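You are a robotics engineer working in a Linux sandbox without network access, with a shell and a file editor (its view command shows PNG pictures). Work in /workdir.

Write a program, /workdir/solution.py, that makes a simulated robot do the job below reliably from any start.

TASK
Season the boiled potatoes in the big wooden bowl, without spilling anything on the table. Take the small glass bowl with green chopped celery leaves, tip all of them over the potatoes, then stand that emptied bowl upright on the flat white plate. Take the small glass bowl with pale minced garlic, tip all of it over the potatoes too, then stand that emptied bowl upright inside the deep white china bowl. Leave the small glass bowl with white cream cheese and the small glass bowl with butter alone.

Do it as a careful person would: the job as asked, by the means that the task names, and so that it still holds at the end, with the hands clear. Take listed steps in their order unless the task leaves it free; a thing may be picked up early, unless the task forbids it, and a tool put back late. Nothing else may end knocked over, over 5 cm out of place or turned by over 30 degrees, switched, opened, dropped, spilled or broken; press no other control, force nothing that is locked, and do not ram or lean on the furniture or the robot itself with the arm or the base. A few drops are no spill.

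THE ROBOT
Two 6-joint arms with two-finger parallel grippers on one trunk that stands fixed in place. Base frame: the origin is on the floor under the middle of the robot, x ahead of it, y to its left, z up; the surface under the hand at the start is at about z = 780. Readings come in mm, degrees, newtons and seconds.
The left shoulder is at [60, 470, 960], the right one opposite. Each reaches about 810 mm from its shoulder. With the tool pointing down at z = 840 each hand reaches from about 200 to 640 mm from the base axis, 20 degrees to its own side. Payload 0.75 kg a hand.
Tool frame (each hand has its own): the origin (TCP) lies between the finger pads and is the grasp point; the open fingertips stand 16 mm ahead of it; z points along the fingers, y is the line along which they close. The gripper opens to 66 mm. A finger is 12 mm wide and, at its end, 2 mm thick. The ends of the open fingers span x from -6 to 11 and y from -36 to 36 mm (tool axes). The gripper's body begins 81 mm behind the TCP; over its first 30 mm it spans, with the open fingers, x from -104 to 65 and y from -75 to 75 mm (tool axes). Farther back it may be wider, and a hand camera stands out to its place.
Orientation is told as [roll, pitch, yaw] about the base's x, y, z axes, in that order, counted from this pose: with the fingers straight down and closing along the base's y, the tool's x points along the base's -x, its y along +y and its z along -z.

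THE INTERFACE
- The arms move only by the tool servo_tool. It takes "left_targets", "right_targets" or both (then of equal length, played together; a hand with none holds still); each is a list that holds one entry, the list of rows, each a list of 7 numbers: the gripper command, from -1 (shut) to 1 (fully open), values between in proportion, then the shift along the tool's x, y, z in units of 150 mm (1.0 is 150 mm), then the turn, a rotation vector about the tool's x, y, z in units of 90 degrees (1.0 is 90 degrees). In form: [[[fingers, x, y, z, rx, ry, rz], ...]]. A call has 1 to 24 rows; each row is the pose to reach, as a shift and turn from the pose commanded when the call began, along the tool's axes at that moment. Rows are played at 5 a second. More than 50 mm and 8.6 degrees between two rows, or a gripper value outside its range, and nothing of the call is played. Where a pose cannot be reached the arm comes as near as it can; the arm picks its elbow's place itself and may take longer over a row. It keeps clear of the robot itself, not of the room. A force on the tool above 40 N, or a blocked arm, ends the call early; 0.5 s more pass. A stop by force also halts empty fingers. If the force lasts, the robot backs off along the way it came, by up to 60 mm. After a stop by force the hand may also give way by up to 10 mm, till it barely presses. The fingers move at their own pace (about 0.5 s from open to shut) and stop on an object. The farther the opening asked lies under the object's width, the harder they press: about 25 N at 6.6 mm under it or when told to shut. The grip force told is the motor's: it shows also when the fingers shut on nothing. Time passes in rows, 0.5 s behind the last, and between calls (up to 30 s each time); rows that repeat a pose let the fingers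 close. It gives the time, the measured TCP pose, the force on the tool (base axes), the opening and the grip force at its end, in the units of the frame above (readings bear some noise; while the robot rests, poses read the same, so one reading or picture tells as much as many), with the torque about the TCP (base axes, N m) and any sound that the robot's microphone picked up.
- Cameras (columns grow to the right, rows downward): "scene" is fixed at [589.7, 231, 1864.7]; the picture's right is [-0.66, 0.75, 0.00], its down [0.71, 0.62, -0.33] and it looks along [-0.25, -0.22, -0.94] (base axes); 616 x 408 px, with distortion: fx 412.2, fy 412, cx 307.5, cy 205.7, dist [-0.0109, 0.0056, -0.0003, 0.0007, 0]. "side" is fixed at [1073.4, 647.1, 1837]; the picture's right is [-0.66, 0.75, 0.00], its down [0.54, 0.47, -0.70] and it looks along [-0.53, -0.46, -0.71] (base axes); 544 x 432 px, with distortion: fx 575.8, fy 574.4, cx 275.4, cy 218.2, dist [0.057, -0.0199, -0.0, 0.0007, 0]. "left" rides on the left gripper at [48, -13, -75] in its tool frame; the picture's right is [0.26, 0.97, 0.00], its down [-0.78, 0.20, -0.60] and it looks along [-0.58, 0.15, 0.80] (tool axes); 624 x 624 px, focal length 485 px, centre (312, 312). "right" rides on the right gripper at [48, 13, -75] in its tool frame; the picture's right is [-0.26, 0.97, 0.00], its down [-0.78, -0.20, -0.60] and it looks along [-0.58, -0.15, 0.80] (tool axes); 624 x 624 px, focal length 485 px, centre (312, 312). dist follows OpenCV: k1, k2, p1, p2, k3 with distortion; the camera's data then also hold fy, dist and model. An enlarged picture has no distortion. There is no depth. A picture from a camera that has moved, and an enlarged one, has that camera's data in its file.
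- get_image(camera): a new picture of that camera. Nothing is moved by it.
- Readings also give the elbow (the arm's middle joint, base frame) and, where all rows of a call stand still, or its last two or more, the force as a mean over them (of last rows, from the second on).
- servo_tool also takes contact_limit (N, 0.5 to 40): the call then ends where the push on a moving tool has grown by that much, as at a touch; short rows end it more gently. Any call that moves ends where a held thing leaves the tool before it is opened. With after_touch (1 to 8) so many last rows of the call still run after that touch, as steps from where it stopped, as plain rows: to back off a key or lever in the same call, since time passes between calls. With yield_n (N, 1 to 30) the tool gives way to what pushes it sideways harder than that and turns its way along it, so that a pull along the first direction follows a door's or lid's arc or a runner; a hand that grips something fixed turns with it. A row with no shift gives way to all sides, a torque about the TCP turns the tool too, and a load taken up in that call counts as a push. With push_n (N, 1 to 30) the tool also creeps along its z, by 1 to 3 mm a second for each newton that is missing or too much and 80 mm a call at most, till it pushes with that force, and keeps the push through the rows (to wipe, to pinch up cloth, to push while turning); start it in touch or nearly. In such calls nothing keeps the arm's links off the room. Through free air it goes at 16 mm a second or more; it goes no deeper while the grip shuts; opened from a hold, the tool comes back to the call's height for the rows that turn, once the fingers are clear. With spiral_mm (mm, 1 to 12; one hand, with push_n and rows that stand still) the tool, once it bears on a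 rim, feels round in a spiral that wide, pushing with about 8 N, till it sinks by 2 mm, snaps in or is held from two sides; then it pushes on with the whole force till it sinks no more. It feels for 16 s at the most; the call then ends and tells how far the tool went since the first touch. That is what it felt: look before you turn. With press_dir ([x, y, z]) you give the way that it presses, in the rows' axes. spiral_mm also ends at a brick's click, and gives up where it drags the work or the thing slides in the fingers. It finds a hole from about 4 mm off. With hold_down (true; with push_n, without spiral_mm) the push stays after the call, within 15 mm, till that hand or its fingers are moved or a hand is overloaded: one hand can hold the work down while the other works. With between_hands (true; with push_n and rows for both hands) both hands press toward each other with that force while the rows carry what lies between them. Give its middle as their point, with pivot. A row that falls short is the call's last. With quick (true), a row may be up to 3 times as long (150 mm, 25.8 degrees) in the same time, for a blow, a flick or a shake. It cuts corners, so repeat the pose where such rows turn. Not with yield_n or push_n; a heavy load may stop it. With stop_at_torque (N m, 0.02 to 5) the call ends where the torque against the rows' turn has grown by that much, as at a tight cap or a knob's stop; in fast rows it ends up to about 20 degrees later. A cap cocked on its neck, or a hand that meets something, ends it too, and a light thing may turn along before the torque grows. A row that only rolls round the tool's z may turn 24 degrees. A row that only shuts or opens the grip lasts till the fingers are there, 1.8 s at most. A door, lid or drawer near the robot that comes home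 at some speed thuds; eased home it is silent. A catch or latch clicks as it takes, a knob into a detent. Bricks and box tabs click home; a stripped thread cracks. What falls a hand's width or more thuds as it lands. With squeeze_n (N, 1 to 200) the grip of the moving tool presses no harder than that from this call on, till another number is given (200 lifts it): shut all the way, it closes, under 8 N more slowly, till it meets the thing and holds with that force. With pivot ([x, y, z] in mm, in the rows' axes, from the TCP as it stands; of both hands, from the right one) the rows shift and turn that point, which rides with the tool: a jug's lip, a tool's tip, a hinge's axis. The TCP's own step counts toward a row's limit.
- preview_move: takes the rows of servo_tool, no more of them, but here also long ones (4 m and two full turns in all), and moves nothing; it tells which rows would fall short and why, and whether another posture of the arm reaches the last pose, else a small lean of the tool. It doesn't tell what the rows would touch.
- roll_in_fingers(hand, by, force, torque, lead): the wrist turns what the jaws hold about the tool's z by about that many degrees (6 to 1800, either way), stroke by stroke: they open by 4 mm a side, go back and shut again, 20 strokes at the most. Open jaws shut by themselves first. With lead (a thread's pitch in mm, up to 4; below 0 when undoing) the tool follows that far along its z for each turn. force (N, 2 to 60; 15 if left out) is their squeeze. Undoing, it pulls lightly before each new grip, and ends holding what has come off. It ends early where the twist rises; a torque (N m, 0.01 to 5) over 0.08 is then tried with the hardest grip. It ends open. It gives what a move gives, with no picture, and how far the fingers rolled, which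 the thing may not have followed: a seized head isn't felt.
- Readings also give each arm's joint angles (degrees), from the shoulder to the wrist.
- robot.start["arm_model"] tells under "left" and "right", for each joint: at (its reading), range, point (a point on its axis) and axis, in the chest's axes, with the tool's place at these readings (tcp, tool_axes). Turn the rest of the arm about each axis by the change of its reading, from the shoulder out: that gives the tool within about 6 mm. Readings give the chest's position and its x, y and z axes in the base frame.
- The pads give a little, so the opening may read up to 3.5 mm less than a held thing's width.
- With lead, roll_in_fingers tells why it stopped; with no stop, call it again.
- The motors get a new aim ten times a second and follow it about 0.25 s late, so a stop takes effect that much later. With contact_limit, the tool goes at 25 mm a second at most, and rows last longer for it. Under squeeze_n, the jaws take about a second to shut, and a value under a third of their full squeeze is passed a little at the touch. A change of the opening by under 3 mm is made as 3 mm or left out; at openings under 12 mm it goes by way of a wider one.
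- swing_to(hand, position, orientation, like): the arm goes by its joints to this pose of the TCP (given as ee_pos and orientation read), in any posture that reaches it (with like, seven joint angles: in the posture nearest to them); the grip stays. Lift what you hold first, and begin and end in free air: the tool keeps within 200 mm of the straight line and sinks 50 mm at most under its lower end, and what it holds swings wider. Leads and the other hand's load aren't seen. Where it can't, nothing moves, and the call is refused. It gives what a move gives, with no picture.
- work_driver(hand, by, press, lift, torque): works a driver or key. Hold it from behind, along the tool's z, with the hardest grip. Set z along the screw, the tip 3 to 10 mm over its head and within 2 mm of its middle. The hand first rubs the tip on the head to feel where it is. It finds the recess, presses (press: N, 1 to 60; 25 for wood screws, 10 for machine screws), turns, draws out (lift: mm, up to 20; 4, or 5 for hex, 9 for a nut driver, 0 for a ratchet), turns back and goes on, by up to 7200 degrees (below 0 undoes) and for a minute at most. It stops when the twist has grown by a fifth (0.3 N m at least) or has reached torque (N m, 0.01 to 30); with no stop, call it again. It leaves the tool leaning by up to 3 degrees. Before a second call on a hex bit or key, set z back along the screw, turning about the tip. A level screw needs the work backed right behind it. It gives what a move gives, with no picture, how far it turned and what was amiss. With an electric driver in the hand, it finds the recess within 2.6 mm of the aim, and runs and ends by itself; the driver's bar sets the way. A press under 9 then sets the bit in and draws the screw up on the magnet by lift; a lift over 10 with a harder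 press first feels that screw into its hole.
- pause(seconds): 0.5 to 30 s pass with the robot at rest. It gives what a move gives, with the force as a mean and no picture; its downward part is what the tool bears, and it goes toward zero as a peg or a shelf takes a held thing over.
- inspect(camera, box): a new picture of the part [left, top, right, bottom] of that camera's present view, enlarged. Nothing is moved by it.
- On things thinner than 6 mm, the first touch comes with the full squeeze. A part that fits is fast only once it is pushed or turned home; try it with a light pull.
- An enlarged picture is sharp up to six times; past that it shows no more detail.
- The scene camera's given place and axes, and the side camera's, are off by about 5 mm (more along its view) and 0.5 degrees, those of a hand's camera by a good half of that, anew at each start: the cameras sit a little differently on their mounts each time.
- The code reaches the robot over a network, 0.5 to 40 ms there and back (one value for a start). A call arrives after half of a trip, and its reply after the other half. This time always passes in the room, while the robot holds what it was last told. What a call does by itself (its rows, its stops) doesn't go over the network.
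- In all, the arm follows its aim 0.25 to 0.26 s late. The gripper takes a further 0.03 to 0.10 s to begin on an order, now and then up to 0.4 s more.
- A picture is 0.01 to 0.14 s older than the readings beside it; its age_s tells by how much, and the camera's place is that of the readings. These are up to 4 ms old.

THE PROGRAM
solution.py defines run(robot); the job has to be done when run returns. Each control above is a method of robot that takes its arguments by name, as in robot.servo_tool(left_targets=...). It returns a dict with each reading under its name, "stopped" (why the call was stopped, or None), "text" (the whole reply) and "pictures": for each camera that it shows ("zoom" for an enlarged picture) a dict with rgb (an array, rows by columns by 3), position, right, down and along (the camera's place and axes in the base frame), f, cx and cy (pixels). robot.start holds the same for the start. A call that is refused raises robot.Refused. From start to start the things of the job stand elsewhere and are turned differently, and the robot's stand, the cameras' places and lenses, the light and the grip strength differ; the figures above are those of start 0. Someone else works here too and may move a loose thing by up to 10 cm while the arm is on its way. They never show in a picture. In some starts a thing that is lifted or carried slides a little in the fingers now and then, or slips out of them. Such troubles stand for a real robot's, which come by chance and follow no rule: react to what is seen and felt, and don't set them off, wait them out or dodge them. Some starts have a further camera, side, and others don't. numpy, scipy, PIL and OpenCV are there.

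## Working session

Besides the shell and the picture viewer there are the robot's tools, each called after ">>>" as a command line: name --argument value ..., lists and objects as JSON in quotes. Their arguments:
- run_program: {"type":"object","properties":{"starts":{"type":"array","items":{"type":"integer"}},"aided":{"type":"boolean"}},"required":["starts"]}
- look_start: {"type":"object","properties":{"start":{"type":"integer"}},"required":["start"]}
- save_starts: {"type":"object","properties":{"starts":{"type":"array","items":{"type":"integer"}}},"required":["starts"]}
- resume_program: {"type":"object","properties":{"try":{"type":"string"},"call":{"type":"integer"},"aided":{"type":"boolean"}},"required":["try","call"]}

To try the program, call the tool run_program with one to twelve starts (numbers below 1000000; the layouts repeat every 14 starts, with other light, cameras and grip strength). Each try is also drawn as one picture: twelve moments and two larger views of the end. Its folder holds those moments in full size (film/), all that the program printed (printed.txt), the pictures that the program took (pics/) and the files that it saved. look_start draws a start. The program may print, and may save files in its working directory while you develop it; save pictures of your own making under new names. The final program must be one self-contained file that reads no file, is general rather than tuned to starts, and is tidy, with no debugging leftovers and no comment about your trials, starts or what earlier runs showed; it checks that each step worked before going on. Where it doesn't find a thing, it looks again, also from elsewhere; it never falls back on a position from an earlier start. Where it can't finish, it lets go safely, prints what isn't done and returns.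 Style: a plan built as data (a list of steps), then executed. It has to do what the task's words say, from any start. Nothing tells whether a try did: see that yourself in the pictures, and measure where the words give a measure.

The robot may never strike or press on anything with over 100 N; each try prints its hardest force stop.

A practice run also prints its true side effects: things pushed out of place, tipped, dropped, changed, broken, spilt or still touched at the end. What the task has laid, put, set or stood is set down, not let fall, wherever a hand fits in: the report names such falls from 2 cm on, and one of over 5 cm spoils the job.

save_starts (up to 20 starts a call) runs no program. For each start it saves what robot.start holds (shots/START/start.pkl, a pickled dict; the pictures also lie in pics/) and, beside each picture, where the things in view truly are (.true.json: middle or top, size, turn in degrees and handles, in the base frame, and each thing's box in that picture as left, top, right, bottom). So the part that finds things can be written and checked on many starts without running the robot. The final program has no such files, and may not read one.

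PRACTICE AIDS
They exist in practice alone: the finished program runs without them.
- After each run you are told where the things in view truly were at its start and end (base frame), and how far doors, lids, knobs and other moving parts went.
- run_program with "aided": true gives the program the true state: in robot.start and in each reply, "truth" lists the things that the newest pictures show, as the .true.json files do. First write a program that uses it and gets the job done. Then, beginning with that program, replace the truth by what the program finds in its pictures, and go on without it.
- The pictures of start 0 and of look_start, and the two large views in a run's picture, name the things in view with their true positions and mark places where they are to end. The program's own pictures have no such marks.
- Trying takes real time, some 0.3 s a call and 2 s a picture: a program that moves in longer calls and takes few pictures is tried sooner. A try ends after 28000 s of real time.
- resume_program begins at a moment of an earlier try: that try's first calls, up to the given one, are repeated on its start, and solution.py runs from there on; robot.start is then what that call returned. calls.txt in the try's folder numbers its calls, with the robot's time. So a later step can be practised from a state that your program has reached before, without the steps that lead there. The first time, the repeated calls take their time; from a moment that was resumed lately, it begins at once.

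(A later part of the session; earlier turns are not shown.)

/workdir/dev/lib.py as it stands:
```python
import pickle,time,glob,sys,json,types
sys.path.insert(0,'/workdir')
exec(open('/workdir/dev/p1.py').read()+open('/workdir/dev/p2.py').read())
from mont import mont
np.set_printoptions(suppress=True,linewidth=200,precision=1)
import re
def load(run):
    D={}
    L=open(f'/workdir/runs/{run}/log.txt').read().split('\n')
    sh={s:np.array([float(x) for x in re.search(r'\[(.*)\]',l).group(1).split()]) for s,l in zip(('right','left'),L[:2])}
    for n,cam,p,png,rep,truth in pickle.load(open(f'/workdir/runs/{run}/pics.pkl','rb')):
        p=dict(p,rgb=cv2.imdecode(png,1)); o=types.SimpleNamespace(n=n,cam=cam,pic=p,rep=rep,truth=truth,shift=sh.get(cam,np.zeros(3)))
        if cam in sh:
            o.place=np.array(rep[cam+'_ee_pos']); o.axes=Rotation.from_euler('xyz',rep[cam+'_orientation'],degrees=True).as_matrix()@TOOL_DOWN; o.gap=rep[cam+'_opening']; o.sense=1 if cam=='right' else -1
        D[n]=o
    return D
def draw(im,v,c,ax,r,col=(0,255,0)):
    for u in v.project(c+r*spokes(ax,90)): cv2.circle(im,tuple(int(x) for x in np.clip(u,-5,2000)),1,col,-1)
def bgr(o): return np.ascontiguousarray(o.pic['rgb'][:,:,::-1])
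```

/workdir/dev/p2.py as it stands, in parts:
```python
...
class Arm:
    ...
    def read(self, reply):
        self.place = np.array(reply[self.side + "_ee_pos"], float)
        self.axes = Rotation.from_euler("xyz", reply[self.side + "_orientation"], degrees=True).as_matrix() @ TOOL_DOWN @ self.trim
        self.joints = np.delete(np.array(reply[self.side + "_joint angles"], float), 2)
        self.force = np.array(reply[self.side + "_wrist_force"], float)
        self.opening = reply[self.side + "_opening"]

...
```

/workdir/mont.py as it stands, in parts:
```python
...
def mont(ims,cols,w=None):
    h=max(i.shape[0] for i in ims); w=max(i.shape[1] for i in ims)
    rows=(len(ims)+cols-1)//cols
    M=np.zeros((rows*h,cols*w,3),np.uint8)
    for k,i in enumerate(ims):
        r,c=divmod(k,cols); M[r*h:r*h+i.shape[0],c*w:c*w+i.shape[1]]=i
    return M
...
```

```bash
cd /workdir && sed -n 760,1120p solution.py
```

```text
        spoon = (grid - wood)[colour_mask("purple", image, view.white) & valid]
        cells = np.unique(np.round(spoon[:, :2] / 15), axis=0) * 15
        found = [(x, y, 16.0, WOOD.rim_z + 10 + 0.6 * np.clip(np.hypot(x, y) - WOOD.radius, -50, 75)) for x, y in cells]
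        score, jug = match_vessel(view, JUG, at_height(wood, JUG.rim_z), 260)
        return found + ([(*(jug - wood)[:2], 100.0, TABLE + 120)] if score > 0.55 else [])

    def find_filled(self, glass, hint):
        for view, centre, reach in self.close_views(sorted(TILES, key=lambda tile: apart(tile, hint))):
            share, patch = match_filling(view, glass, centre, reach, self.places[WOOD])
            if share > 0.6:
                score, place = match_ring(view, at_height(patch, glass.rim_z), 25)
                if score > 0.45:
                    self.places[glass] = place
                    return
        raise Setback(f"the {glass.name} isn't to be seen")

    def find_emptied(self, glass, hint, reach):
        for view, _, _ in self.close_views([hint]):
            score, place = match_ring(view, hint, reach)
            if score > 0.4:
                self.places[glass] = place
                return
        raise Setback(f"the emptied {glass.name} isn't to be seen")

    def still_there(self, vessel):
        """Whether a vessel that a hand partly hides shows where it was."""
        for camera in self.cameras:
            score, place = match_vessel(self.look(camera), vessel, self.places[vessel], 120)
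            if score > 0.3:
                return apart(place, self.places[vessel]) < (15 if camera == self.cameras[0] else 35)
        return False

    def offset(self, arm):
        return self.bias + arm.rise * UP

    def place(self, vessel, arm):
        return self.places[vessel] + self.offset(arm)

    def obstacles(self, arm, *but):
        """All that stands about, as cylinders (x, y, radius, top) where that arm will meet them."""
        wood = self.places[WOOD]
        cylinders = [(*place[:2], vessel.radius + 2, place[2]) for vessel, place in self.places.items() if vessel not in but]
        cylinders += [(wood[0] + x, wood[1] + y, radius, top) for x, y, radius, top in self.bystanders]
        return np.array(cylinders) + np.insert(self.offset(arm), 2, 0.0)


# ---------------------------------------------------------------- doing the steps

WIDE_GAP, SLIM_GAP, NARROW_GAP = 34.0, 16.0, 7.0  # openings of the jaws on the way in and out
EMPTY_JAWS = 1.0                                  # a glass wall keeps them wider than this
LEAN_ERROR = 5.0                                  # a leaning hand's camera shows things that much too far ahead
SAFE_DEPTH = -1.0                                 # a shallower pinch is renewed before tipping
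ATTEMPTS = 6


@dataclass
class Bowl:
    """How far the work on one glass bowl has got."""
    arm: Arm = None
    grip: Grip = None          # while it is held
    origin: np.ndarray = None  # where the hand took it from
    pattern: np.ndarray = None  # of its filling, as the hand's camera saw it then
    takings: int = 0
    tippings: int = 0
    emptied: bool = False
    leftovers: bool = False
    stood: bool = False
    checked: bool = False


class Job:
    def __init__(self, robot):
        self.arms = [Arm(robot, side) for side in ("right", "left")]
        for arm in self.arms:
            if arm.side in robot.start["pictures"]:
                arm.calibrate(robot.start["pictures"][arm.side])
        self.scene = Scene(robot, self.arms)
        self.bowls = {step.glass: Bowl() for step in PLAN}

    def due(self, step):
        bowl = self.bowls[step.glass]
        done = {"take": bowl.grip is not None or bowl.stood, "tip": bowl.emptied, "stand": bowl.stood, "check": bowl.checked}
        return not done[step.action]

    # ---- take

    def take(self, step):
        glass, target, bowl, scene = step.glass, step.target, self.bowls[step.glass], self.scene
        before = scene.places.get(glass)
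        for arm in self.arms:
            arm.park()
        scene.find_vessels([WOOD, PLATE, CHINA])
        if bowl.tippings:
            scene.find_emptied(glass, at_height(before, glass.rim_z), 110)
        else:
            scene.find_filled(glass, scene.places[target] if before is None else before)
        seen = scene.places[glass]
        arm = bowl.arm = min(self.arms, key=lambda a: sum(apart(a.linkage.shoulder, scene.places[v]) for v in (glass, target)))
        housed = apart(seen, scene.places[target]) < target.radius - GLASS_FOOT
        guess = scene.place(glass, arm) + housed * target.floor * UP
        grip = Grip(arm.sense)
        azimuth = choose_azimuth(arm, grip, guess, scene.obstacles(arm, glass, target if housed else None))
        if azimuth is None:
            raise Setback(f"there is no room for the hand at the {glass.name}")
        arm.gap = JAW_SPAN
        arm.swing_to(*grip.overlooking(guess, azimuth))

        rim, axis = self.spot_glass(arm.look(), guess, 50)
        seen_twice = before is not None and apart(before, seen) < 6
        if apart(rim, guess) > 28 and not seen_twice:
            raise Setback(f"the {glass.name} isn't where it was seen")
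        rim = arm.place + arm.level(axis) @ (rim - arm.place)
        rim = self.pinch(arm, azimuth, rim, tight=housed and target.tight)
        if not bowl.tippings:
            scene.bias, arm.rise = FLAT * (rim - seen), rim[2] - glass.rim_z
        bowl.grip, bowl.origin = Grip(arm.sense, rim[2] - arm.place[2]), rim
        bowl.takings += 1
        bowl.pattern = bowl.grip.pattern(arm.look_past_fingers(), *arm.pose)

    @staticmethod
    def spot_glass(view, guess, reach):
        """The middle and axis of a standing glass bowl's rim, as a hand's camera shows it from above."""
        score, centre = match_glass(view, guess, reach, 0.12)
        share, centre, axis = fit_glass(view, centre, 8.0)
        if score < 0.25 or share < 0.25 or angle_between(axis, UP) > 14:
            raise Setback("no upright glass bowl shows under the hand")
        return centre, axis

    @staticmethod
    def track_glass(view, rim, reach):
        """The middle of that rim from close by, where the fingers hide much of it; None if it doesn't show."""
        score, centre = match_glass(view, rim, reach, 0.0)
        share, centre, _ = fit_glass(view, centre, 0.4)
        return centre if min(score, share) > 0.15 else None

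    def pinch(self, arm, azimuth, rim, tight):
        """Come down with a finger on either side of the wall, and shut them; gives the rim's last place.
        The jaws narrow while their tips are above the filling, so that none of it gets between them and the wall."""
        grip = Grip(arm.sense, flare=GLASS_FLARE - 6 * tight)

        def come_to(*heights):
            place, axes = grip.upright(rim, azimuth)
            for height in heights:
                arm.steer(place - height * axes[:, 2], axes)

        arm.gap = WIDE_GAP
        come_to(NEAR + 20, NEAR)
        rim = self.track_glass(arm.look(), rim, 14)
        if rim is None:
            raise Setback("the glass bowl no longer shows under the hand")
        arm.gap = SLIM_GAP if tight else WIDE_GAP
        come_to(NEAR - 15, 15)
        closer = self.track_glass(arm.look(), rim, 10)
        rim = rim if closer is None else closer
        place, axes = grip.upright(rim, azimuth)
        if abs((place - arm.place) @ axes[:, 1]) > 5:
            come_to(13)
        arm.set_jaws(NARROW_GAP)
        come_to(6, 0)
        arm.shut_jaws()
        if not EMPTY_JAWS < arm.opening < NARROW_GAP or arm.place[2] > place[2] + 8:
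            raise Setback("the fingers didn't get the glass bowl's wall")
        return rim

    def carry(self, glass, place, axes):
        """Take the bowl to that pose of the hand, above what stands between."""
        bowl = self.bowls[glass]
        arm, grip = bowl.arm, bowl.grip
        start, end = grip.rim(*arm.pose), grip.rim(place, axes)
        height = carry_height(start, end, self.scene.obstacles(arm, glass)) + SAG
        first = grip.upright(at_height(start, max(height, start[2])), grip.azimuth(arm.axes))
        arm.follow([first, (place + max(0.0, height - end[2]) * UP, axes), (place, axes)])
        if arm.opening < EMPTY_JAWS:
            raise Setback(f"the {glass.name} has slipped out of the fingers")

    def confirm_from_aside(self, glass, vessel, pose):
        """Hold the bowl aside while that vessel is found anew, and come back to the pose if it hasn't moved."""
        bowl, before = self.bowls[glass], self.scene.places[vessel]
        arm = bowl.arm
        aside = at_height(arm.linkage.shoulder + 470 * heading(-5 * arm.sense), TABLE + 200)
        self.carry(glass, *bowl.grip.upright(aside, -65 * arm.sense))
        self.scene.find_vessels([vessel])
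        if apart(before, self.scene.places[vessel]) > 8:
            raise Setback(f"the {vessel.name} wasn't where it had been seen")
        self.carry(glass, *pose)

    def put_back(self, glass):
        bowl = self.bowls[glass]
        arm = bowl.arm
        azimuth = choose_azimuth(arm, bowl.grip, bowl.origin, self.scene.obstacles(arm, glass), arm.pose)
        azimuth = bowl.grip.azimuth(arm.axes) if azimuth is None else azimuth
        self.carry(glass, *bowl.grip.upright(bowl.origin + HOVER * UP, azimuth))
        self.scene.places[glass] = self.set_down(bowl, bowl.origin, azimuth) - self.scene.offset(arm)

    # ---- tip

    def tip(self, step):
        glass, bowl, scene = step.glass, self.bowls[step.glass], self.scene
        arm = bowl.arm
        poses = choose_pour(arm, bowl.grip, scene.place(step.target, arm), scene.obstacles(arm, glass), arm.pose)
        if poses is None:
            raise Setback(f"the arm can't tip the {glass.name} over the potatoes")
        self.carry(glass, *poses[0])
        if not bowl.tippings:
            bowl.grip = bowl.grip.as_slid(bowl.pattern, arm.look_past_fingers(), *arm.pose)
        if bowl.grip.depth < SAFE_DEPTH and bowl.takings < 3:
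            self.put_back(glass)
            raise Setback(f"the {glass.name} has slid in the fingers")
        if not scene.still_there(step.target):
            self.confirm_from_aside(glass, step.target, poses[0])
        try:
            arm.follow(poses, stride=20.0, twist=7.0)
            place, axes = poses[-1]
            arm.play([(place + lift * UP, axes) for lift in (0, 0, 14, -6, 14, -6, 14, 0, 0)])
            bowl.tippings += 1
            bowl.emptied = True
        finally:
            reached = np.argmin([np.linalg.norm(turn_vector(arm.axes.T @ axes)) for _, axes in poses])
            arm.follow(poses[reached::-1], stride=30.0, twist=8.4)

    # ---- stand

    def stand(self, step):
        glass, target, bowl, scene = step.glass, step.target, self.bowls[step.glass], self.scene
        arm = bowl.arm
        seat = (target.floor + GLASS_HEIGHT - target.height) * UP
        goal = scene.place(target, arm)
        azimuth = choose_azimuth(arm, bowl.grip, goal + seat, scene.obstacles(arm, glass, target), arm.pose)
        if azimuth is None:
            raise Setback(f"there is no room for the hand at the {target.name}")
        leaning = turn(-28 * heading(azimuth + 90)) @ bowl.grip.upright(goal, azimuth)[1]
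        lookout = bowl.grip.holding(at_height(goal, TABLE + arm.rise + 150), leaning)
        self.carry(glass, *lookout)
        view = arm.look_past_fingers()
        view.mask(view.project(bowl.grip.rim(*arm.pose) + (GLASS_RADIUS + 2) * spokes(arm.axes @ bowl.grip.axis, 60)))
        score, seen = match_vessel(view, target, goal, 40, step=1.0, least=0.22)
        if score > 0.45:
            goal = seen - LEAN_ERROR * heading(azimuth)
        else:
            self.confirm_from_aside(glass, target, lookout)
        rim = self.set_down(bowl, goal + seat, azimuth, tight=target.tight)
        scene.places[glass] = rim - scene.offset(arm)

        view = arm.look()
        rim = self.spot_glass(view, rim, 30)[0]
        score, seen = match_vessel(view, target, at_height(goal, rim[2] - seat[2]), 40, step=1.0, least=0.3)
        if score > 0.45 and apart(rim, seen) > target.room + 12 and bowl.takings < 4:
            raise Setback(f"the {glass.name} stands off the middle of the {target.name}")
        bowl.leftovers = shows_leftovers(view, glass, rim)
        if bowl.leftovers and bowl.tippings < (2 if target.tight else 3):
            bowl.emptied = False
            raise Setback(f"something is left in the {glass.name}")
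        bowl.stood = True

    @staticmethod
    def set_down(bowl, rim, azimuth, tight=False):
        """Lower the bowl till it bears, let go and draw the fingers out; gives the rim's place.
        Where it is tight, the hand leans in over the bowl."""
        arm, grip = bowl.arm, bowl.grip
        place, axes = grip.upright(rim, azimuth)
        if tight:
            inward = unit(FLAT * (rim - place))
            lean = turn(5 * np.cross(UP, inward))
            edge = rim - GLASS_HEIGHT * UP + GLASS_FOOT * inward
            place, axes = edge + lean @ (place - edge) + 2 * inward, lean @ axes
        for height in (75, 40, 22):
            arm.steer(place + height * UP, axes)
        free = [min(arm.resistance(), 6.0)]
        while arm.resistance() < np.median(free) + 4.2:
            free.append(arm.resistance())
            if len(free) > 14:
                raise Setback("the glass bowl met nothing to stand on")
            arm.shift(-4 * UP)
        if arm.place[2] > place[2] + 27:
            raise Setback("the glass bowl met something too soon")
        rim = grip.rim(*arm.pose)
        arm.shift((arm.resistance() - np.median(free)) * UP)
        bowl.grip = None
        Job.withdraw(arm)
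        arm.steer(*grip.overlooking(rim, azimuth), stride=20.0)
        return rim

    @staticmethod
    def withdraw(arm):
        """Open the jaws a little and draw them back along the fingers, then open them wide."""
        arm.set_jaws(max(arm.gap, SLIM_GAP))
        arm.shift(-(SAG + NEAR + 10) * arm.axes[:, 2], stride=10.0)
        arm.gap = JAW_SPAN

    # ---- check

    def check(self, step):
        bowl, scene = self.bowls[step.glass], self.scene
        for arm in self.arms:
            arm.park()
        scene.find_vessels([step.target])
        seat = at_height(scene.places[step.target], step.glass.rim_z + step.target.floor)
        try:
            scene.find_emptied(step.glass, seat, step.target.room + 20)
        except Setback:
            bowl.stood = False
            raise
        bowl.checked = True

    # ---- when something has gone wrong

    def recover(self):
        """Note a bowl that has got away, and bring the empty hands up into free air."""
        for glass, bowl in self.bowls.items():
            if bowl.grip is not None and bowl.arm.opening < EMPTY_JAWS:
                self.scene.places[glass] = at_height(bowl.grip.rim(*bowl.arm.pose) - self.scene.bias, glass.rim_z)
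                bowl.grip = None
        for arm in self.arms:
            if arm.gap < JAW_SPAN and not any(bowl.grip and bowl.arm is arm for bowl in self.bowls.values()):
                self.withdraw(arm)
                arm.shift((HOVER - NEAR) * UP)

    def clear_hands(self):
        """Put a bowl that is still held back where it came from, and swing the arms aside."""
        for glass, bowl in self.bowls.items():
            if bowl.grip is not None:
                self.put_back(glass)
        for arm in self.arms:
            arm.park()


def attempt(robot, action, *arguments):
    """Run an action; print what went wrong with it and tell whether it worked."""
    try:
        action(*arguments)
        return True
    except (Setback, robot.Refused) as trouble:
        print(f"Trouble: {trouble}.")
        return False


def run(robot):
    job = Job(robot)
    failures = dict.fromkeys(PLAN, 0)
    while (step := next(filter(job.due, PLAN), None)) is not None and failures[step] < ATTEMPTS:
        if not attempt(robot, getattr(job, step.action), step):
            failures[step] += 1
            attempt(robot, job.recover)
    for _ in range(3):
        if attempt(robot, job.clear_hands):
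            break
        attempt(robot, job.recover)
    undone = [step.words for step in PLAN if job.due(step)]
    undone += [f"get the last bits out of the {glass.name}" for glass, bowl in job.bowls.items() if bowl.leftovers]
    print(f"Not done: {'; '.join(undone)}." if undone else "Both bowls are emptied over the potatoes and stand in their places.")
```

>>> run_program --starts '[48,49,50,51,52,53,54,55,56,57,58,59]' --aided false

```text
start 48: the program ran to its end; ended at 158 s after 101 calls; force stops 0; side effects: none; picture: runs/043_start48/film.png
truly, at the start (base frame, mm): small glass bowl middle [550.0, -180.0, 801.0], turned -90.0 degrees; wooden bowl middle [530.0, 50.0, 822.0], turned -90.0 degrees; side plate middle [395.0, -190.0, 790.0], turned -90.0 degrees; small glass bowl middle [534.0, 372.0, 801.0], turned -26.0 degrees; serving dish middle [361.0, 325.0, 814.0], turned -64.0 degrees; serving spoon middle [434.0, 46.0, 845.0], turned -134.0 degrees; potato piece middle [487.0, -9.0, 800.0], turned -90.0 degrees; potato piece middle [457.0, 61.0, 798.0], turned -89.0 degrees; potato piece middle [481.0, 48.0, 815.0], turned -97.0 degrees; potato piece middle [473.0, 31.0, 798.0], turned -93.0 degrees; potato piece middle [509.0, 10.0, 814.0], turned -89.0 degrees; potato piece middle [504.0, -25.0, 801.0], turned -92.0 degrees; potato piece middle [471.0, 75.0, 795.0], turned -89.0 degrees; potato piece middle [520.0, 95.0, 814.0], turned -86.0 degrees; potato piece middle [494.0, 12.0, 794.0], turned -98.0 degrees; potato piece middle [531.0, -11.0, 814.0], turned -83.0 degrees
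truly, at the end (base frame, mm): small glass bowl middle [389.0, -198.0, 807.0], turned -83.0 degrees; wooden bowl middle [530.0, 50.0, 822.0], turned -90.0 degrees; side plate middle [395.0, -190.0, 790.0], turned -90.0 degrees; small glass bowl middle [352.0, 320.0, 809.0], turned -54.0 degrees; serving dish middle [353.0, 328.0, 814.0], turned -66.0 degrees; dish cloth middle [601.0, -651.0, 769.0], its own corners [[434.0, -523.0, 769.0], [471.0, -807.0, 769.0], [759.0, -775.0, 769.0], [721.0, -490.0, 770.0]], 100% lying open; teaspoon middle [620.0, 750.0, 787.0], turned -78.0 degrees
Both bowls are emptied over the potatoes and stand in their places.

start 49: the program ran to its end; ended at 153 s after 101 calls; force stops 0; side effects: none; picture: runs/043_start49/film.png
truly, at the start (base frame, mm): small glass bowl middle [600.0, -230.0, 801.0], turned -90.0 degrees; wooden bowl middle [580.0, 0.0, 822.0], turned -90.0 degrees; side plate middle [445.0, -240.0, 790.0], turned -90.0 degrees; small glass bowl middle [588.0, 363.0, 801.0], turned -141.0 degrees; serving dish middle [407.0, 279.0, 814.0], turned -162.0 degrees; serving spoon middle [484.0, -4.0, 845.0], turned -134.0 degrees; potato piece middle [507.0, 11.0, 798.0], turned -89.0 degrees; potato piece middle [521.0, 25.0, 795.0], turned -89.0 degrees; potato piece middle [531.0, -3.0, 815.0], turned -97.0 degrees; potato piece middle [522.0, -20.0, 798.0], turned -93.0 degrees; potato piece middle [532.0, 5.0, 796.0], turned -92.0 degrees; potato piece middle [570.0, 45.0, 814.0], turned -86.0 degrees; potato piece middle [552.0, 24.0, 797.0], turned -91.0 degrees; potato piece middle [563.0, 0.0, 811.0], turned -85.0 degrees
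truly, at the end (base frame, mm): small glass bowl middle [436.0, -252.0, 807.0], turned -85.0 degrees; wooden bowl middle [580.0, 0.0, 822.0], turned -90.0 degrees; side plate middle [445.0, -240.0, 790.0], turned -90.0 degrees; small glass bowl middle [415.0, 290.0, 809.0], turned -172.0 degrees; serving dish middle [407.0, 287.0, 814.0], turned -157.0 degrees; teaspoon middle [670.0, 700.0, 787.0], turned -78.0 degrees; dish cloth middle [651.0, -701.0, 769.0], its own corners [[484.0, -573.0, 769.0], [521.0, -858.0, 769.0], [809.0, -825.0, 769.0], [771.0, -540.0, 770.0]], 100% lying open
Both bowls are emptied over the potatoes and stand in their places.

start 50: the program ran to its end; ended at 154 s after 103 calls; force stops 0; side effects: none; picture: runs/043_start50/film.png
truly, at the start (base frame, mm): small glass bowl middle [600.0, -180.0, 801.0], turned -90.0 degrees; wooden bowl middle [580.0, 50.0, 822.0], turned -90.0 degrees; side plate middle [445.0, -190.0, 790.0], turned -90.0 degrees; small glass bowl middle [593.0, 293.0, 801.0], turned -13.0 degrees; serving dish middle [410.0, 364.0, 814.0], turned 73.0 degrees; serving spoon middle [484.0, 46.0, 845.0], turned -134.0 degrees; potato piece middle [507.0, 61.0, 798.0], turned -89.0 degrees; potato piece middle [521.0, 75.0, 795.0], turned -89.0 degrees; potato piece middle [531.0, 47.0, 815.0], turned -97.0 degrees; potato piece middle [537.0, -10.0, 800.0], turned -90.0 degrees; potato piece middle [570.0, 95.0, 814.0], turned -86.0 degrees; potato piece middle [523.0, 30.0, 798.0], turned -93.0 degrees; potato piece middle [554.0, -25.0, 801.0], turned -92.0 degrees; potato piece middle [552.0, 74.0, 797.0], turned -91.0 degrees; potato piece middle [559.0, 10.0, 814.0], turned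 -89.0 degrees; potato piece middle [563.0, 50.0, 811.0], turned -85.0 degrees
truly, at the end (base frame, mm): small glass bowl middle [440.0, -187.0, 807.0], turned -85.0 degrees; wooden bowl middle [580.0, 50.0, 822.0], turned -90.0 degrees; side plate middle [445.0, -190.0, 790.0], turned -90.0 degrees; small glass bowl middle [398.0, 359.0, 809.0], turned -31.0 degrees; serving dish middle [400.0, 368.0, 814.0], turned 71.0 degrees; dish cloth middle [651.0, -651.0, 769.0], its own corners [[484.0, -523.0, 769.0], [521.0, -808.0, 769.0], [809.0, -775.0, 769.0], [771.0, -490.0, 770.0]], 100% lying open; teaspoon middle [670.0, 750.0, 787.0], turned -78.0 degrees
Both bowls are emptied over the potatoes and stand in their places.

start 51: the program ran to its end; ended at 156 s after 100 calls; force stops 0; side effects: none; picture: runs/043_start51/film.png
truly, at the start (base frame, mm): small glass bowl middle [550.0, -230.0, 801.0], turned -90.0 degrees; wooden bowl middle [530.0, 0.0, 822.0], turned -90.0 degrees; side plate middle [395.0, -240.0, 790.0], turned -90.0 degrees; small glass bowl middle [530.0, 257.0, 801.0], turned 130.0 degrees; serving dish middle [380.0, 240.0, 814.0], turned -90.0 degrees; serving spoon middle [434.0, -4.0, 845.0], turned -134.0 degrees; potato piece middle [457.0, 11.0, 798.0], turned -89.0 degrees; potato piece middle [471.0, 25.0, 795.0], turned -89.0 degrees; potato piece middle [481.0, -3.0, 815.0], turned -97.0 degrees; potato piece middle [520.0, 45.0, 814.0], turned -86.0 degrees; potato piece middle [487.0, -60.0, 800.0], turned -90.0 degrees; potato piece middle [472.0, -20.0, 798.0], turned -93.0 degrees; potato piece middle [509.0, -40.0, 814.0], turned -89.0 degrees; potato piece middle [504.0, -75.0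, 801.0], turned -92.0 degrees; potato piece middle [502.0, 24.0, 797.0], turned -91.0 degrees; potato piece middle [494.0, -38.0, 794.0], turned -98.0 degrees
truly, at the end (base frame, mm): small glass bowl middle [380.0, -240.0, 807.0], turned -65.0 degrees; wooden bowl middle [530.0, 0.0, 822.0], turned -90.0 degrees; side plate middle [395.0, -240.0, 790.0], turned -90.0 degrees; small glass bowl middle [369.0, 239.0, 809.0], turned 116.0 degrees; serving dish middle [372.0, 246.0, 814.0], turned -91.0 degrees; dish cloth middle [601.0, -701.0, 769.0], its own corners [[434.0, -573.0, 769.0], [471.0, -858.0, 769.0], [759.0, -825.0, 769.0], [721.0, -540.0, 770.0]], 100% lying open; teaspoon middle [620.0, 700.0, 787.0], turned -78.0 degrees
Both bowls are emptied over the potatoes and stand in their places.

start 52: the program ran to its end; ended at 157 s after 101 calls; force stops 0; side effects: none; picture: runs/043_start52/film.png
truly, at the start (base frame, mm): small glass bowl middle [600.0, -230.0, 801.0], turned -90.0 degrees; wooden bowl middle [580.0, 0.0, 822.0], turned -90.0 degrees; side plate middle [426.0, -287.0, 790.0], turned -102.0 degrees; small glass bowl middle [584.0, 313.0, 801.0], turned 74.0 degrees; serving dish middle [417.0, 321.0, 814.0], turned 1.0 degrees; serving spoon middle [484.0, -4.0, 845.0], turned -134.0 degrees; potato piece middle [507.0, 11.0, 798.0], turned -89.0 degrees; potato piece middle [522.0, -20.0, 798.0], turned -93.0 degrees; potato piece middle [531.0, -3.0, 815.0], turned -97.0 degrees; potato piece middle [537.0, -60.0, 800.0], turned -90.0 degrees; potato piece middle [559.0, -40.0, 814.0], turned -89.0 degrees; potato piece middle [554.0, -75.0, 801.0], turned -92.0 degrees; potato piece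 middle [544.0, -38.0, 794.0], turned -98.0 degrees; potato piece middle [521.0, 25.0, 795.0], turned -89.0 degrees; potato piece middle [548.0, -22.0, 794.0], turned -89.0 degrees; potato piece middle [563.0, 0.0, 811.0], turned -85.0 degrees
truly, at the end (base frame, mm): small glass bowl middle [418.0, -287.0, 807.0], turned -71.0 degrees; wooden bowl middle [580.0, 0.0, 822.0], turned -90.0 degrees; side plate middle [426.0, -287.0, 790.0], turned -102.0 degrees; small glass bowl middle [420.0, 322.0, 809.0], turned 72.0 degrees; serving dish middle [412.0, 325.0, 814.0], turned 3.0 degrees; dish cloth middle [651.0, -701.0, 769.0], its own corners [[484.0, -573.0, 769.0], [521.0, -858.0, 769.0], [809.0, -825.0, 769.0], [771.0, -540.0, 770.0]], 100% lying open
Both bowls are emptied over the potatoes and stand in their places.

start 53: the program ran to its end; ended at 154 s after 102 calls; force stops 0; side effects: none; picture: runs/043_start53/film.png
truly, at the start (base frame, mm): small glass bowl middle [600.0, -180.0, 801.0], turned -90.0 degrees; wooden bowl middle [580.0, 50.0, 822.0], turned -90.0 degrees; side plate middle [445.0, -190.0, 790.0], turned -90.0 degrees; small glass bowl middle [590.0, 359.0, 801.0], turned -176.0 degrees; serving dish middle [428.0, 317.0, 814.0], turned -56.0 degrees; serving spoon middle [484.0, 46.0, 845.0], turned -134.0 degrees; potato piece middle [507.0, 61.0, 798.0], turned -89.0 degrees; potato piece middle [521.0, 75.0, 795.0], turned -89.0 degrees; potato piece middle [531.0, 48.0, 815.0], turned -97.0 degrees; potato piece middle [570.0, 95.0, 814.0], turned -86.0 degrees; potato piece middle [523.0, 31.0, 798.0], turned -93.0 degrees; potato piece middle [552.0, 74.0, 797.0], turned -91.0 degrees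; potato piece middle [563.0, 50.0, 811.0], turned -85.0 degrees; dish cloth middle [651.0, -651.0, 769.0], its own corners [[484.0, -523.0, 769.0], [521.0, -807.0, 769.0], [809.0, -775.0, 769.0], [771.0, -490.0, 770.0]], 100% lying open; potato piece middle [584.0, 72.0, 809.0], turned -97.0 degrees; potato piece middle [559.0, 10.0, 814.0], turned -89.0 degrees
truly, at the end (base frame, mm): small glass bowl middle [446.0, -196.0, 807.0], turned -78.0 degrees; wooden bowl middle [580.0, 50.0, 822.0], turned -90.0 degrees; side plate middle [445.0, -190.0, 790.0], turned -90.0 degrees; small glass bowl middle [419.0, 315.0, 809.0], turned 169.0 degrees; serving dish middle [418.0, 321.0, 814.0], turned -56.0 degrees; dish cloth middle [651.0, -651.0, 769.0], its own corners [[484.0, -523.0, 769.0], [521.0, -807.0, 769.0], [809.0, -775.0, 769.0], [771.0, -490.0, 770.0]], 100% lying open; teaspoon middle [670.0, 750.0, 787.0], turned -78.0 degrees
truly, parts that move: kitchen scale tare button slides from 0 (shut) to 2 (open) mm: -0 at the start, -0 to -0 on the way, -0 at the end
Both bowls are emptied over the potatoes and stand in their places.

start 54: the program ran to its end; ended at 159 s after 100 calls; force stops 0; side effects: none; picture: runs/043_start54/film.png
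truly, at the start (base frame, mm): small glass bowl middle [550.0, -230.0, 801.0], turned -90.0 degrees; wooden bowl middle [530.0, 0.0, 822.0], turned -90.0 degrees; side plate middle [395.0, -240.0, 790.0], turned -90.0 degrees; small glass bowl middle [540.0, 230.0, 801.0], turned -90.0 degrees; serving dish middle [402.0, 280.0, 814.0], turned -88.0 degrees; serving spoon middle [434.0, -4.0, 845.0], turned -134.0 degrees; potato piece middle [457.0, 11.0, 798.0], turned -89.0 degrees; potato piece middle [471.0, 25.0, 795.0], turned -89.0 degrees; potato piece middle [481.0, -2.0, 815.0], turned -97.0 degrees; potato piece middle [520.0, 45.0, 814.0], turned -86.0 degrees; potato piece middle [473.0, -19.0, 798.0], turned -93.0 degrees; potato piece middle [502.0, 24.0, 797.0], turned -91.0 degrees; potato piece middle [513.0, 0.0, 811.0], turned -85.0 degrees; potato piece middle [509.0, -40.0, 814.0], turned -89.0 degrees; potato piece middle [534.0, 22.0, 809.0], turned -97.0 degrees; potato piece middle [498.0, -21.0, 794.0], turned -89.0 degrees
truly, at the end (base frame, mm): small glass bowl middle [394.0, -245.0, 807.0], turned -75.0 degrees; wooden bowl middle [530.0, 0.0, 822.0], turned -90.0 degrees; side plate middle [395.0, -240.0, 790.0], turned -90.0 degrees; small glass bowl middle [393.0, 285.0, 809.0], turned -68.0 degrees; serving dish middle [395.0, 285.0, 814.0], turned -90.0 degrees; teaspoon middle [620.0, 700.0, 787.0], turned -78.0 degrees; dish cloth middle [601.0, -701.0, 769.0], its own corners [[434.0, -573.0, 769.0], [471.0, -857.0, 769.0], [759.0, -825.0, 769.0], [721.0, -540.0, 770.0]], 100% lying open
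truly, parts that move: kitchen scale tare button slides from 0 (shut) to 2 (open) mm: -0 at the start, -0 to -0 on the way, -0 at the end; salt spout flap turns from 0 (shut) to 55 (open) degrees: -0 at the start, -0 to -0 on the way, -0 at the end
Both bowls are emptied over the potatoes and stand in their places.

start 55: the program ran to its end; ended at 155 s after 102 calls; force stops 0; side effects: none; picture: runs/043_start55/film.png
truly, at the start (base frame, mm): small glass bowl middle [600.0, -180.0, 801.0], turned -90.0 degrees; wooden bowl middle [580.0, 50.0, 822.0], turned -90.0 degrees; side plate middle [425.0, -238.0, 790.0], turned -100.0 degrees; small glass bowl middle [590.0, 264.0, 801.0], turned -170.0 degrees; serving dish middle [426.0, 400.0, 814.0], turned -78.0 degrees; serving spoon middle [484.0, 46.0, 845.0], turned -134.0 degrees; potato piece middle [507.0, 61.0, 798.0], turned -89.0 degrees; potato piece middle [531.0, 47.0, 815.0], turned -97.0 degrees; potato piece middle [521.0, 75.0, 795.0], turned -89.0 degrees; potato piece middle [523.0, 30.0, 798.0], turned -93.0 degrees; potato piece middle [570.0, 95.0, 814.0], turned -86.0 degrees; potato piece middle [552.0, 74.0, 797.0], turned -91.0 degrees; potato piece middle [563.0, 50.0, 811.0], turned -85.0 degrees; potato piece middle [559.0, 10.0, 814.0], turned -89.0 degrees; potato piece middle [584.0, 72.0, 809.0], turned -97.0 degrees; potato piece middle [537.0, -10.0, 800.0], turned -90.0 degrees
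truly, at the end (base frame, mm): small glass bowl middle [422.0, -243.0, 807.0], turned -80.0 degrees; wooden bowl middle [580.0, 50.0, 822.0], turned -90.0 degrees; side plate middle [425.0, -238.0, 790.0], turned -100.0 degrees; small glass bowl middle [426.0, 401.0, 809.0], turned 175.0 degrees; serving dish middle [420.0, 404.0, 814.0], turned -76.0 degrees; dish cloth middle [651.0, -651.0, 769.0], its own corners [[484.0, -523.0, 769.0], [521.0, -808.0, 769.0], [809.0, -775.0, 769.0], [771.0, -490.0, 770.0]], 100% lying open; teaspoon middle [670.0, 750.0, 787.0], turned -78.0 degrees
Both bowls are emptied over the potatoes and stand in their places.

start 56: the program ran to its end; ended at 161 s after 99 calls; force stops 0; side effects: none; picture: runs/043_start56/film.png
truly, at the start (base frame, mm): small glass bowl middle [550.0, -230.0, 801.0], turned -90.0 degrees; wooden bowl middle [530.0, 0.0, 822.0], turned -90.0 degrees; side plate middle [388.0, -296.0, 790.0], turned 93.0 degrees; small glass bowl middle [541.0, 316.0, 801.0], turned -7.0 degrees; serving dish middle [371.0, 265.0, 814.0], turned 61.0 degrees; serving spoon middle [434.0, -4.0, 845.0], turned -134.0 degrees; potato piece middle [457.0, 11.0, 798.0], turned -89.0 degrees; potato piece middle [471.0, 25.0, 795.0], turned -89.0 degrees; potato piece middle [481.0, -2.0, 815.0], turned -97.0 degrees; potato piece middle [520.0, 45.0, 814.0], turned -86.0 degrees; potato piece middle [487.0, -59.0, 800.0], turned -90.0 degrees; potato piece middle [473.0, -19.0, 798.0], turned -93.0 degrees; potato piece middle [502.0, 24.0, 797.0], turned -91.0 degrees; potato piece middle [504.0, -75.0, 801.0], turned -92.0 degrees; potato piece middle [509.0, -40.0, 814.0], turned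 -89.0 degrees; potato piece middle [513.0, 0.0, 811.0], turned -85.0 degrees
truly, at the end (base frame, mm): small glass bowl middle [386.0, -288.0, 807.0], turned -68.0 degrees; wooden bowl middle [530.0, 0.0, 822.0], turned -90.0 degrees; side plate middle [388.0, -296.0, 790.0], turned 93.0 degrees; small glass bowl middle [376.0, 261.0, 809.0], turned -29.0 degrees; serving dish middle [370.0, 268.0, 814.0], turned 63.0 degrees; dish cloth middle [601.0, -701.0, 769.0], its own corners [[434.0, -573.0, 769.0], [471.0, -857.0, 769.0], [759.0, -825.0, 769.0], [721.0, -540.0, 770.0]], 100% lying open
truly, parts that move: salt spout flap turns from 0 (shut) to 55 (open) degrees: -0 at the start, -0 to -0 on the way, -0 at the end
Both bowls are emptied over the potatoes and stand in their places.

start 57: the program ran to its end; ended at 156 s after 98 calls; force stops 0; side effects: none; picture: runs/043_start57/film.png
truly, at the start (base frame, mm): small glass bowl middle [500.0, -230.0, 801.0], turned -90.0 degrees; wooden bowl middle [480.0, 0.0, 822.0], turned -90.0 degrees; side plate middle [345.0, -240.0, 790.0], turned -90.0 degrees; small glass bowl middle [490.0, 230.0, 801.0], turned -90.0 degrees; serving dish middle [330.0, 312.0, 814.0], turned -25.0 degrees; serving spoon middle [384.0, -4.0, 845.0], turned -134.0 degrees; potato piece middle [437.0, -59.0, 800.0], turned -90.0 degrees; potato piece middle [431.0, -2.0, 815.0], turned -97.0 degrees; potato piece middle [423.0, -19.0, 798.0], turned -93.0 degrees; potato piece middle [459.0, -40.0, 814.0], turned -89.0 degrees; potato piece middle [454.0, -75.0, 801.0], turned -92.0 degrees; potato piece middle [407.0, 11.0, 798.0], turned -89.0 degrees; potato piece middle [444.0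, -38.0, 794.0], turned -98.0 degrees; potato piece middle [481.0, -61.0, 814.0], turned -83.0 degrees; potato piece middle [421.0, 25.0, 795.0], turned -89.0 degrees; potato piece middle [489.0, -93.0, 807.0], turned -90.0 degrees
truly, at the end (base frame, mm): small glass bowl middle [339.0, -234.0, 807.0], turned -67.0 degrees; wooden bowl middle [480.0, 0.0, 822.0], turned -90.0 degrees; side plate middle [345.0, -240.0, 790.0], turned -90.0 degrees; small glass bowl middle [316.0, 319.0, 809.0], turned -7.0 degrees; serving dish middle [313.0, 316.0, 814.0], turned -26.0 degrees; dish cloth middle [551.0, -701.0, 769.0], its own corners [[384.0, -573.0, 769.0], [421.0, -857.0, 769.0], [709.0, -825.0, 769.0], [671.0, -540.0, 770.0]], 100% lying open
truly, parts that move: salt spout flap turns from 0 (shut) to 55 (open) degrees: -0 at the start, -0 to -0 on the way, -0 at the end
Both bowls are emptied over the potatoes and stand in their places.

start 58: the program ran to its end; ended at 155 s after 95 calls; force stops 0; side effects: none; picture: runs/043_start58/film.png
truly, at the start (base frame, mm): small glass bowl middle [550.0, -230.0, 801.0], turned -90.0 degrees; wooden bowl middle [530.0, 0.0, 822.0], turned -90.0 degrees; side plate middle [372.0, -261.0, 790.0], turned -89.0 degrees; small glass bowl middle [543.0, 277.0, 801.0], turned -84.0 degrees; serving dish middle [358.0, 255.0, 814.0], turned 161.0 degrees; serving spoon middle [434.0, -4.0, 845.0], turned -134.0 degrees; potato piece middle [457.0, 11.0, 798.0], turned -89.0 degrees; potato piece middle [481.0, -2.0, 815.0], turned -97.0 degrees; potato piece middle [487.0, -59.0, 800.0], turned -90.0 degrees; potato piece middle [473.0, -19.0, 798.0], turned -93.0 degrees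; potato piece middle [520.0, 45.0, 814.0], turned -86.0 degrees; potato piece middle [509.0, -40.0, 814.0], turned -89.0 degrees; potato piece middle [504.0, -75.0, 801.0], turned -92.0 degrees; potato piece middle [494.0, -38.0, 794.0], turned -98.0 degrees; potato piece middle [482.0, 5.0, 796.0], turned -92.0 degrees; potato piece middle [502.0, 24.0, 797.0], turned -91.0 degrees
truly, at the end (base frame, mm): small glass bowl middle [376.0, -268.0, 807.0], turned -61.0 degrees; wooden bowl middle [530.0, 0.0, 822.0], turned -90.0 degrees; side plate middle [372.0, -261.0, 790.0], turned -90.0 degrees; small glass bowl middle [363.0, 249.0, 809.0], turned -119.0 degrees; serving dish middle [358.0, 255.0, 814.0], turned 161.0 degrees; dish cloth middle [601.0, -701.0, 769.0], its own corners [[434.0, -573.0, 769.0], [471.0, -857.0, 769.0], [759.0, -825.0, 769.0], [721.0, -540.0, 770.0]], 100% lying open; teaspoon middle [620.0, 700.0, 787.0], turned -78.0 degrees
truly, parts that move: kitchen scale tare button slides from 0 (shut) to 2 (open) mm: -0 at the start, -0 to -0 on the way, -0 at the end; salt spout flap turns from 0 (shut) to 55 (open) degrees: -0 at the start, -0 to -0 on the way, -0 at the end
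Both bowls are emptied over the potatoes and stand in their places.

start 59: the program ran to its end; ended at 157 s after 97 calls; force stops 0; side effects: none; picture: runs/043_start59/film.png
truly, at the start (base frame, mm): small glass bowl middle [550.0, -230.0, 801.0], turned -90.0 degrees; wooden bowl middle [530.0, 0.0, 822.0], turned -90.0 degrees; side plate middle [395.0, -240.0, 790.0], turned -90.0 degrees; small glass bowl middle [545.0, 264.0, 801.0], turned 3.0 degrees; serving dish middle [366.0, 296.0, 814.0], turned -111.0 degrees; serving spoon middle [434.0, -4.0, 845.0], turned -134.0 degrees; potato piece middle [487.0, -59.0, 800.0], turned -90.0 degrees; potato piece middle [457.0, 11.0, 798.0], turned -89.0 degrees; potato piece middle [481.0, -2.0, 815.0], turned -97.0 degrees; potato piece middle [473.0, -19.0, 798.0], turned -93.0 degrees; potato piece middle [504.0, -75.0, 801.0], turned -92.0 degrees; potato piece middle [509.0, -40.0, 814.0], turned -89.0 degrees; potato piece middle [471.0, 25.0, 795.0], turned -89.0 degrees; potato piece middle [520.0, 45.0, 814.0], turned -86.0 degrees; potato piece middle [494.0, -38.0, 794.0], turned -98.0 degrees; potato piece middle [531.0, -61.0, 814.0], turned -83.0 degrees
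truly, at the end (base frame, mm): small glass bowl middle [397.0, -245.0, 807.0], turned -71.0 degrees; wooden bowl middle [530.0, 0.0, 822.0], turned -90.0 degrees; side plate middle [395.0, -240.0, 790.0], turned -90.0 degrees; small glass bowl middle [361.0, 305.0, 809.0], turned -1.0 degrees; serving dish middle [359.0, 303.0, 814.0], turned -112.0 degrees; dish cloth middle [601.0, -701.0, 769.0], its own corners [[434.0, -573.0, 769.0], [471.0, -857.0, 769.0], [759.0, -825.0, 769.0], [721.0, -540.0, 770.0]], 100% lying open; teaspoon middle [620.0, 700.0, 787.0], turned -78.0 degrees
truly, parts that move: kitchen scale tare button slides from 0 (shut) to 2 (open) mm: -0 at the start, -0 to -0 on the way, -0 at the end; salt spout flap turns from 0 (shut) to 55 (open) degrees: -0 at the start, -0 to -0 on the way, -0 at the end
Both bowls are emptied over the potatoes and stand in their places.
```

```bash
cd /workdir && cat dev/stray.py && ls runs/043_start48 runs/043_start48/pics | head -80 && python3 dev/stray.py runs/043_start4[89] runs/043_start5[0-9]
```

```text
exec(open('/workdir/dev/lib.py').read())
def pic(f):
    j=json.load(open(f[:-4]+'.json')); j['rgb']=cv2.imread(f)[:,:,::-1]
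    return j
ims=[]
for run in sys.argv[1:]:
    F=sorted(glob.glob(f'/workdir/runs/{run}/pics/*_scene.png')); a,b=View(pic(F[1])),View(pic(F[-1]))
    sc,w=match_vessel(b,WOOD,np.array([480,20,WOOD.rim_z]),520)
    c=at_height(w,TABLE)+[-20,20,0]
    A,B=[v.plan(c,400,1.4)[1][130:-110].transpose(1,0,2)[::1] if 0 else v.plan(c,400,1.4)[1][:,110:-110] for v in (a,b)]
    A=A*B.mean((0,1))/A.mean((0,1))
    d=np.abs(cv2.GaussianBlur(np.sqrt(A+5)-np.sqrt(B+5),(0,0),1.5)-cv2.GaussianBlur(np.sqrt(A+5)-np.sqrt(B+5),(0,0),8)).max(-1)
    im=(255*(B/255.)**0.8).astype(np.uint8)[:,:,::-1].copy()
    e=cv2.dilate((d>0.55).astype(np.uint8),np.ones((9,9),np.uint8)); cs,_=cv2.findContours(e,cv2.RETR_EXTERNAL,cv2.CHAIN_APPROX_SIMPLE); cv2.drawContours(im,cs,-1,(255,0,255),1)
    cv2.putText(im,run[9:],(5,18),0,0.6,(0,0,255),2); ims.append(im)
cv2.imwrite('/workdir/tmp/a.png',mont(ims,6))
runs/043_start48:
calls.txt
film
film.png
pics
printed.txt
solution.py

runs/043_start48/pics:
000_left.json
000_left.png
000_right.json
000_right.png
000_scene.json
000_scene.png
000_side.json
000_side.png
004_scene.json
004_scene.png
005_scene.json
005_scene.png
006_zoom.json
006_zoom.png
007_zoom.json
007_zoom.png
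008_zoom.json
008_zoom.png
012_right.json
012_right.png
015_right.json
015_right.png
019_right.json
019_right.png
025_right.json
025_right.png
027_right.json
027_right.png
028_scene.json
028_scene.png
040_right.json
040_right.png
057_right.json
057_right.png
061_scene.json
061_scene.png
062_scene.json
062_scene.png
063_zoom.json
063_zoom.png
067_left.json
067_left.png
071_left.json
071_left.png
074_left.json
074_left.png
080_left.json
080_left.png
083_left.json
083_left.png
084_scene.json
084_scene.png
095_left.json
095_left.png
113_left.json
113_left.png
117_scene.json
117_scene.png
118_scene.json
118_scene.png
119_zoom.json
119_zoom.png
120_scene.json
120_scene.png
121_scene.json
121_scene.png
122_zoom.json
122_zoom.pngTraceback (most recent call last):
  File "/workdir/dev/stray.py", line 7, in <module>
    F=sorted(glob.glob(f'/workdir/runs/{run}/pics/*_scene.png')); a,b=View(pic(F[1])),View(pic(F[-1]))
                                                                               ~^^^
IndexError: list index out of range
```

View /workdir/runs/043_start57/film.png

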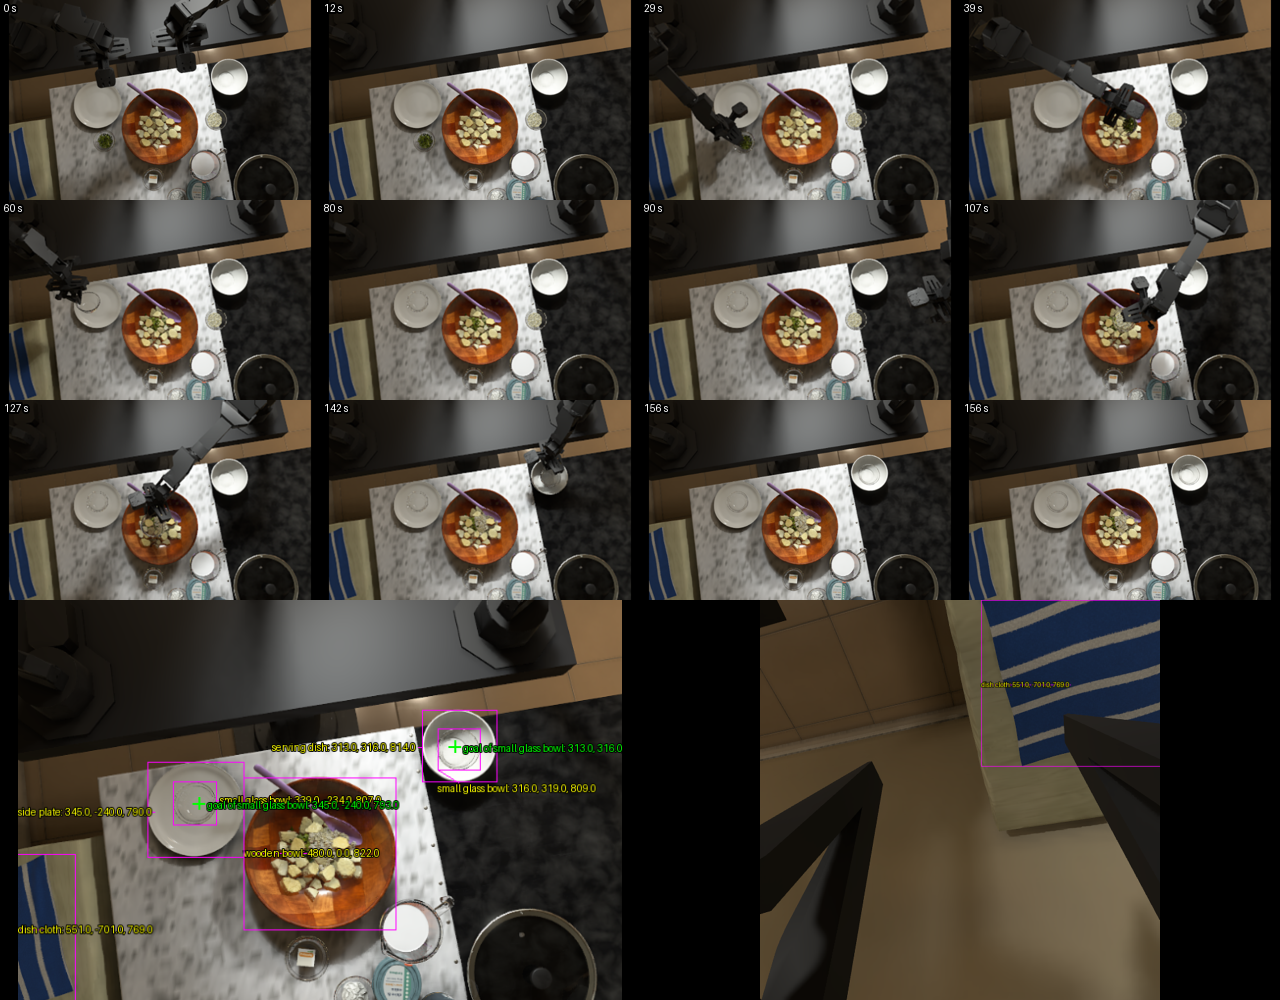

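```bash
cd /workdir && python3 dev/stray.py $(cd runs; ls -d 043_start*) && cat > dev/empty.py <<'EOF'
exec(open('/workdir/dev/lib.py').read())
ims=[]
for run in sys.argv[1:]:
    for side in ('right','left'):
        F=sorted(glob.glob(f'/workdir/runs/{run}/pics/*_{side}.png'))
        im=cv2.imread(F[-1])[130:490,130:490]
        im=(255*(im/255.)**0.8).astype(np.uint8)
        im=cv2.resize(im,(320,320),interpolation=cv2.INTER_AREA)
        cv2.putText(im,run[9:]+side[0],(5,18),0,0.6,(0,0,255),2); ims.append(im)
cv2.imwrite('/workdir/tmp/b.png',mont(ims,6))
EOF
python3 dev/empty.py $(cd runs; ls -d 043_start*); cat runs/043_start*/printed.txt | sort | uniq -c
```

```text
     12 Both bowls are emptied over the potatoes and stand in their places.
```

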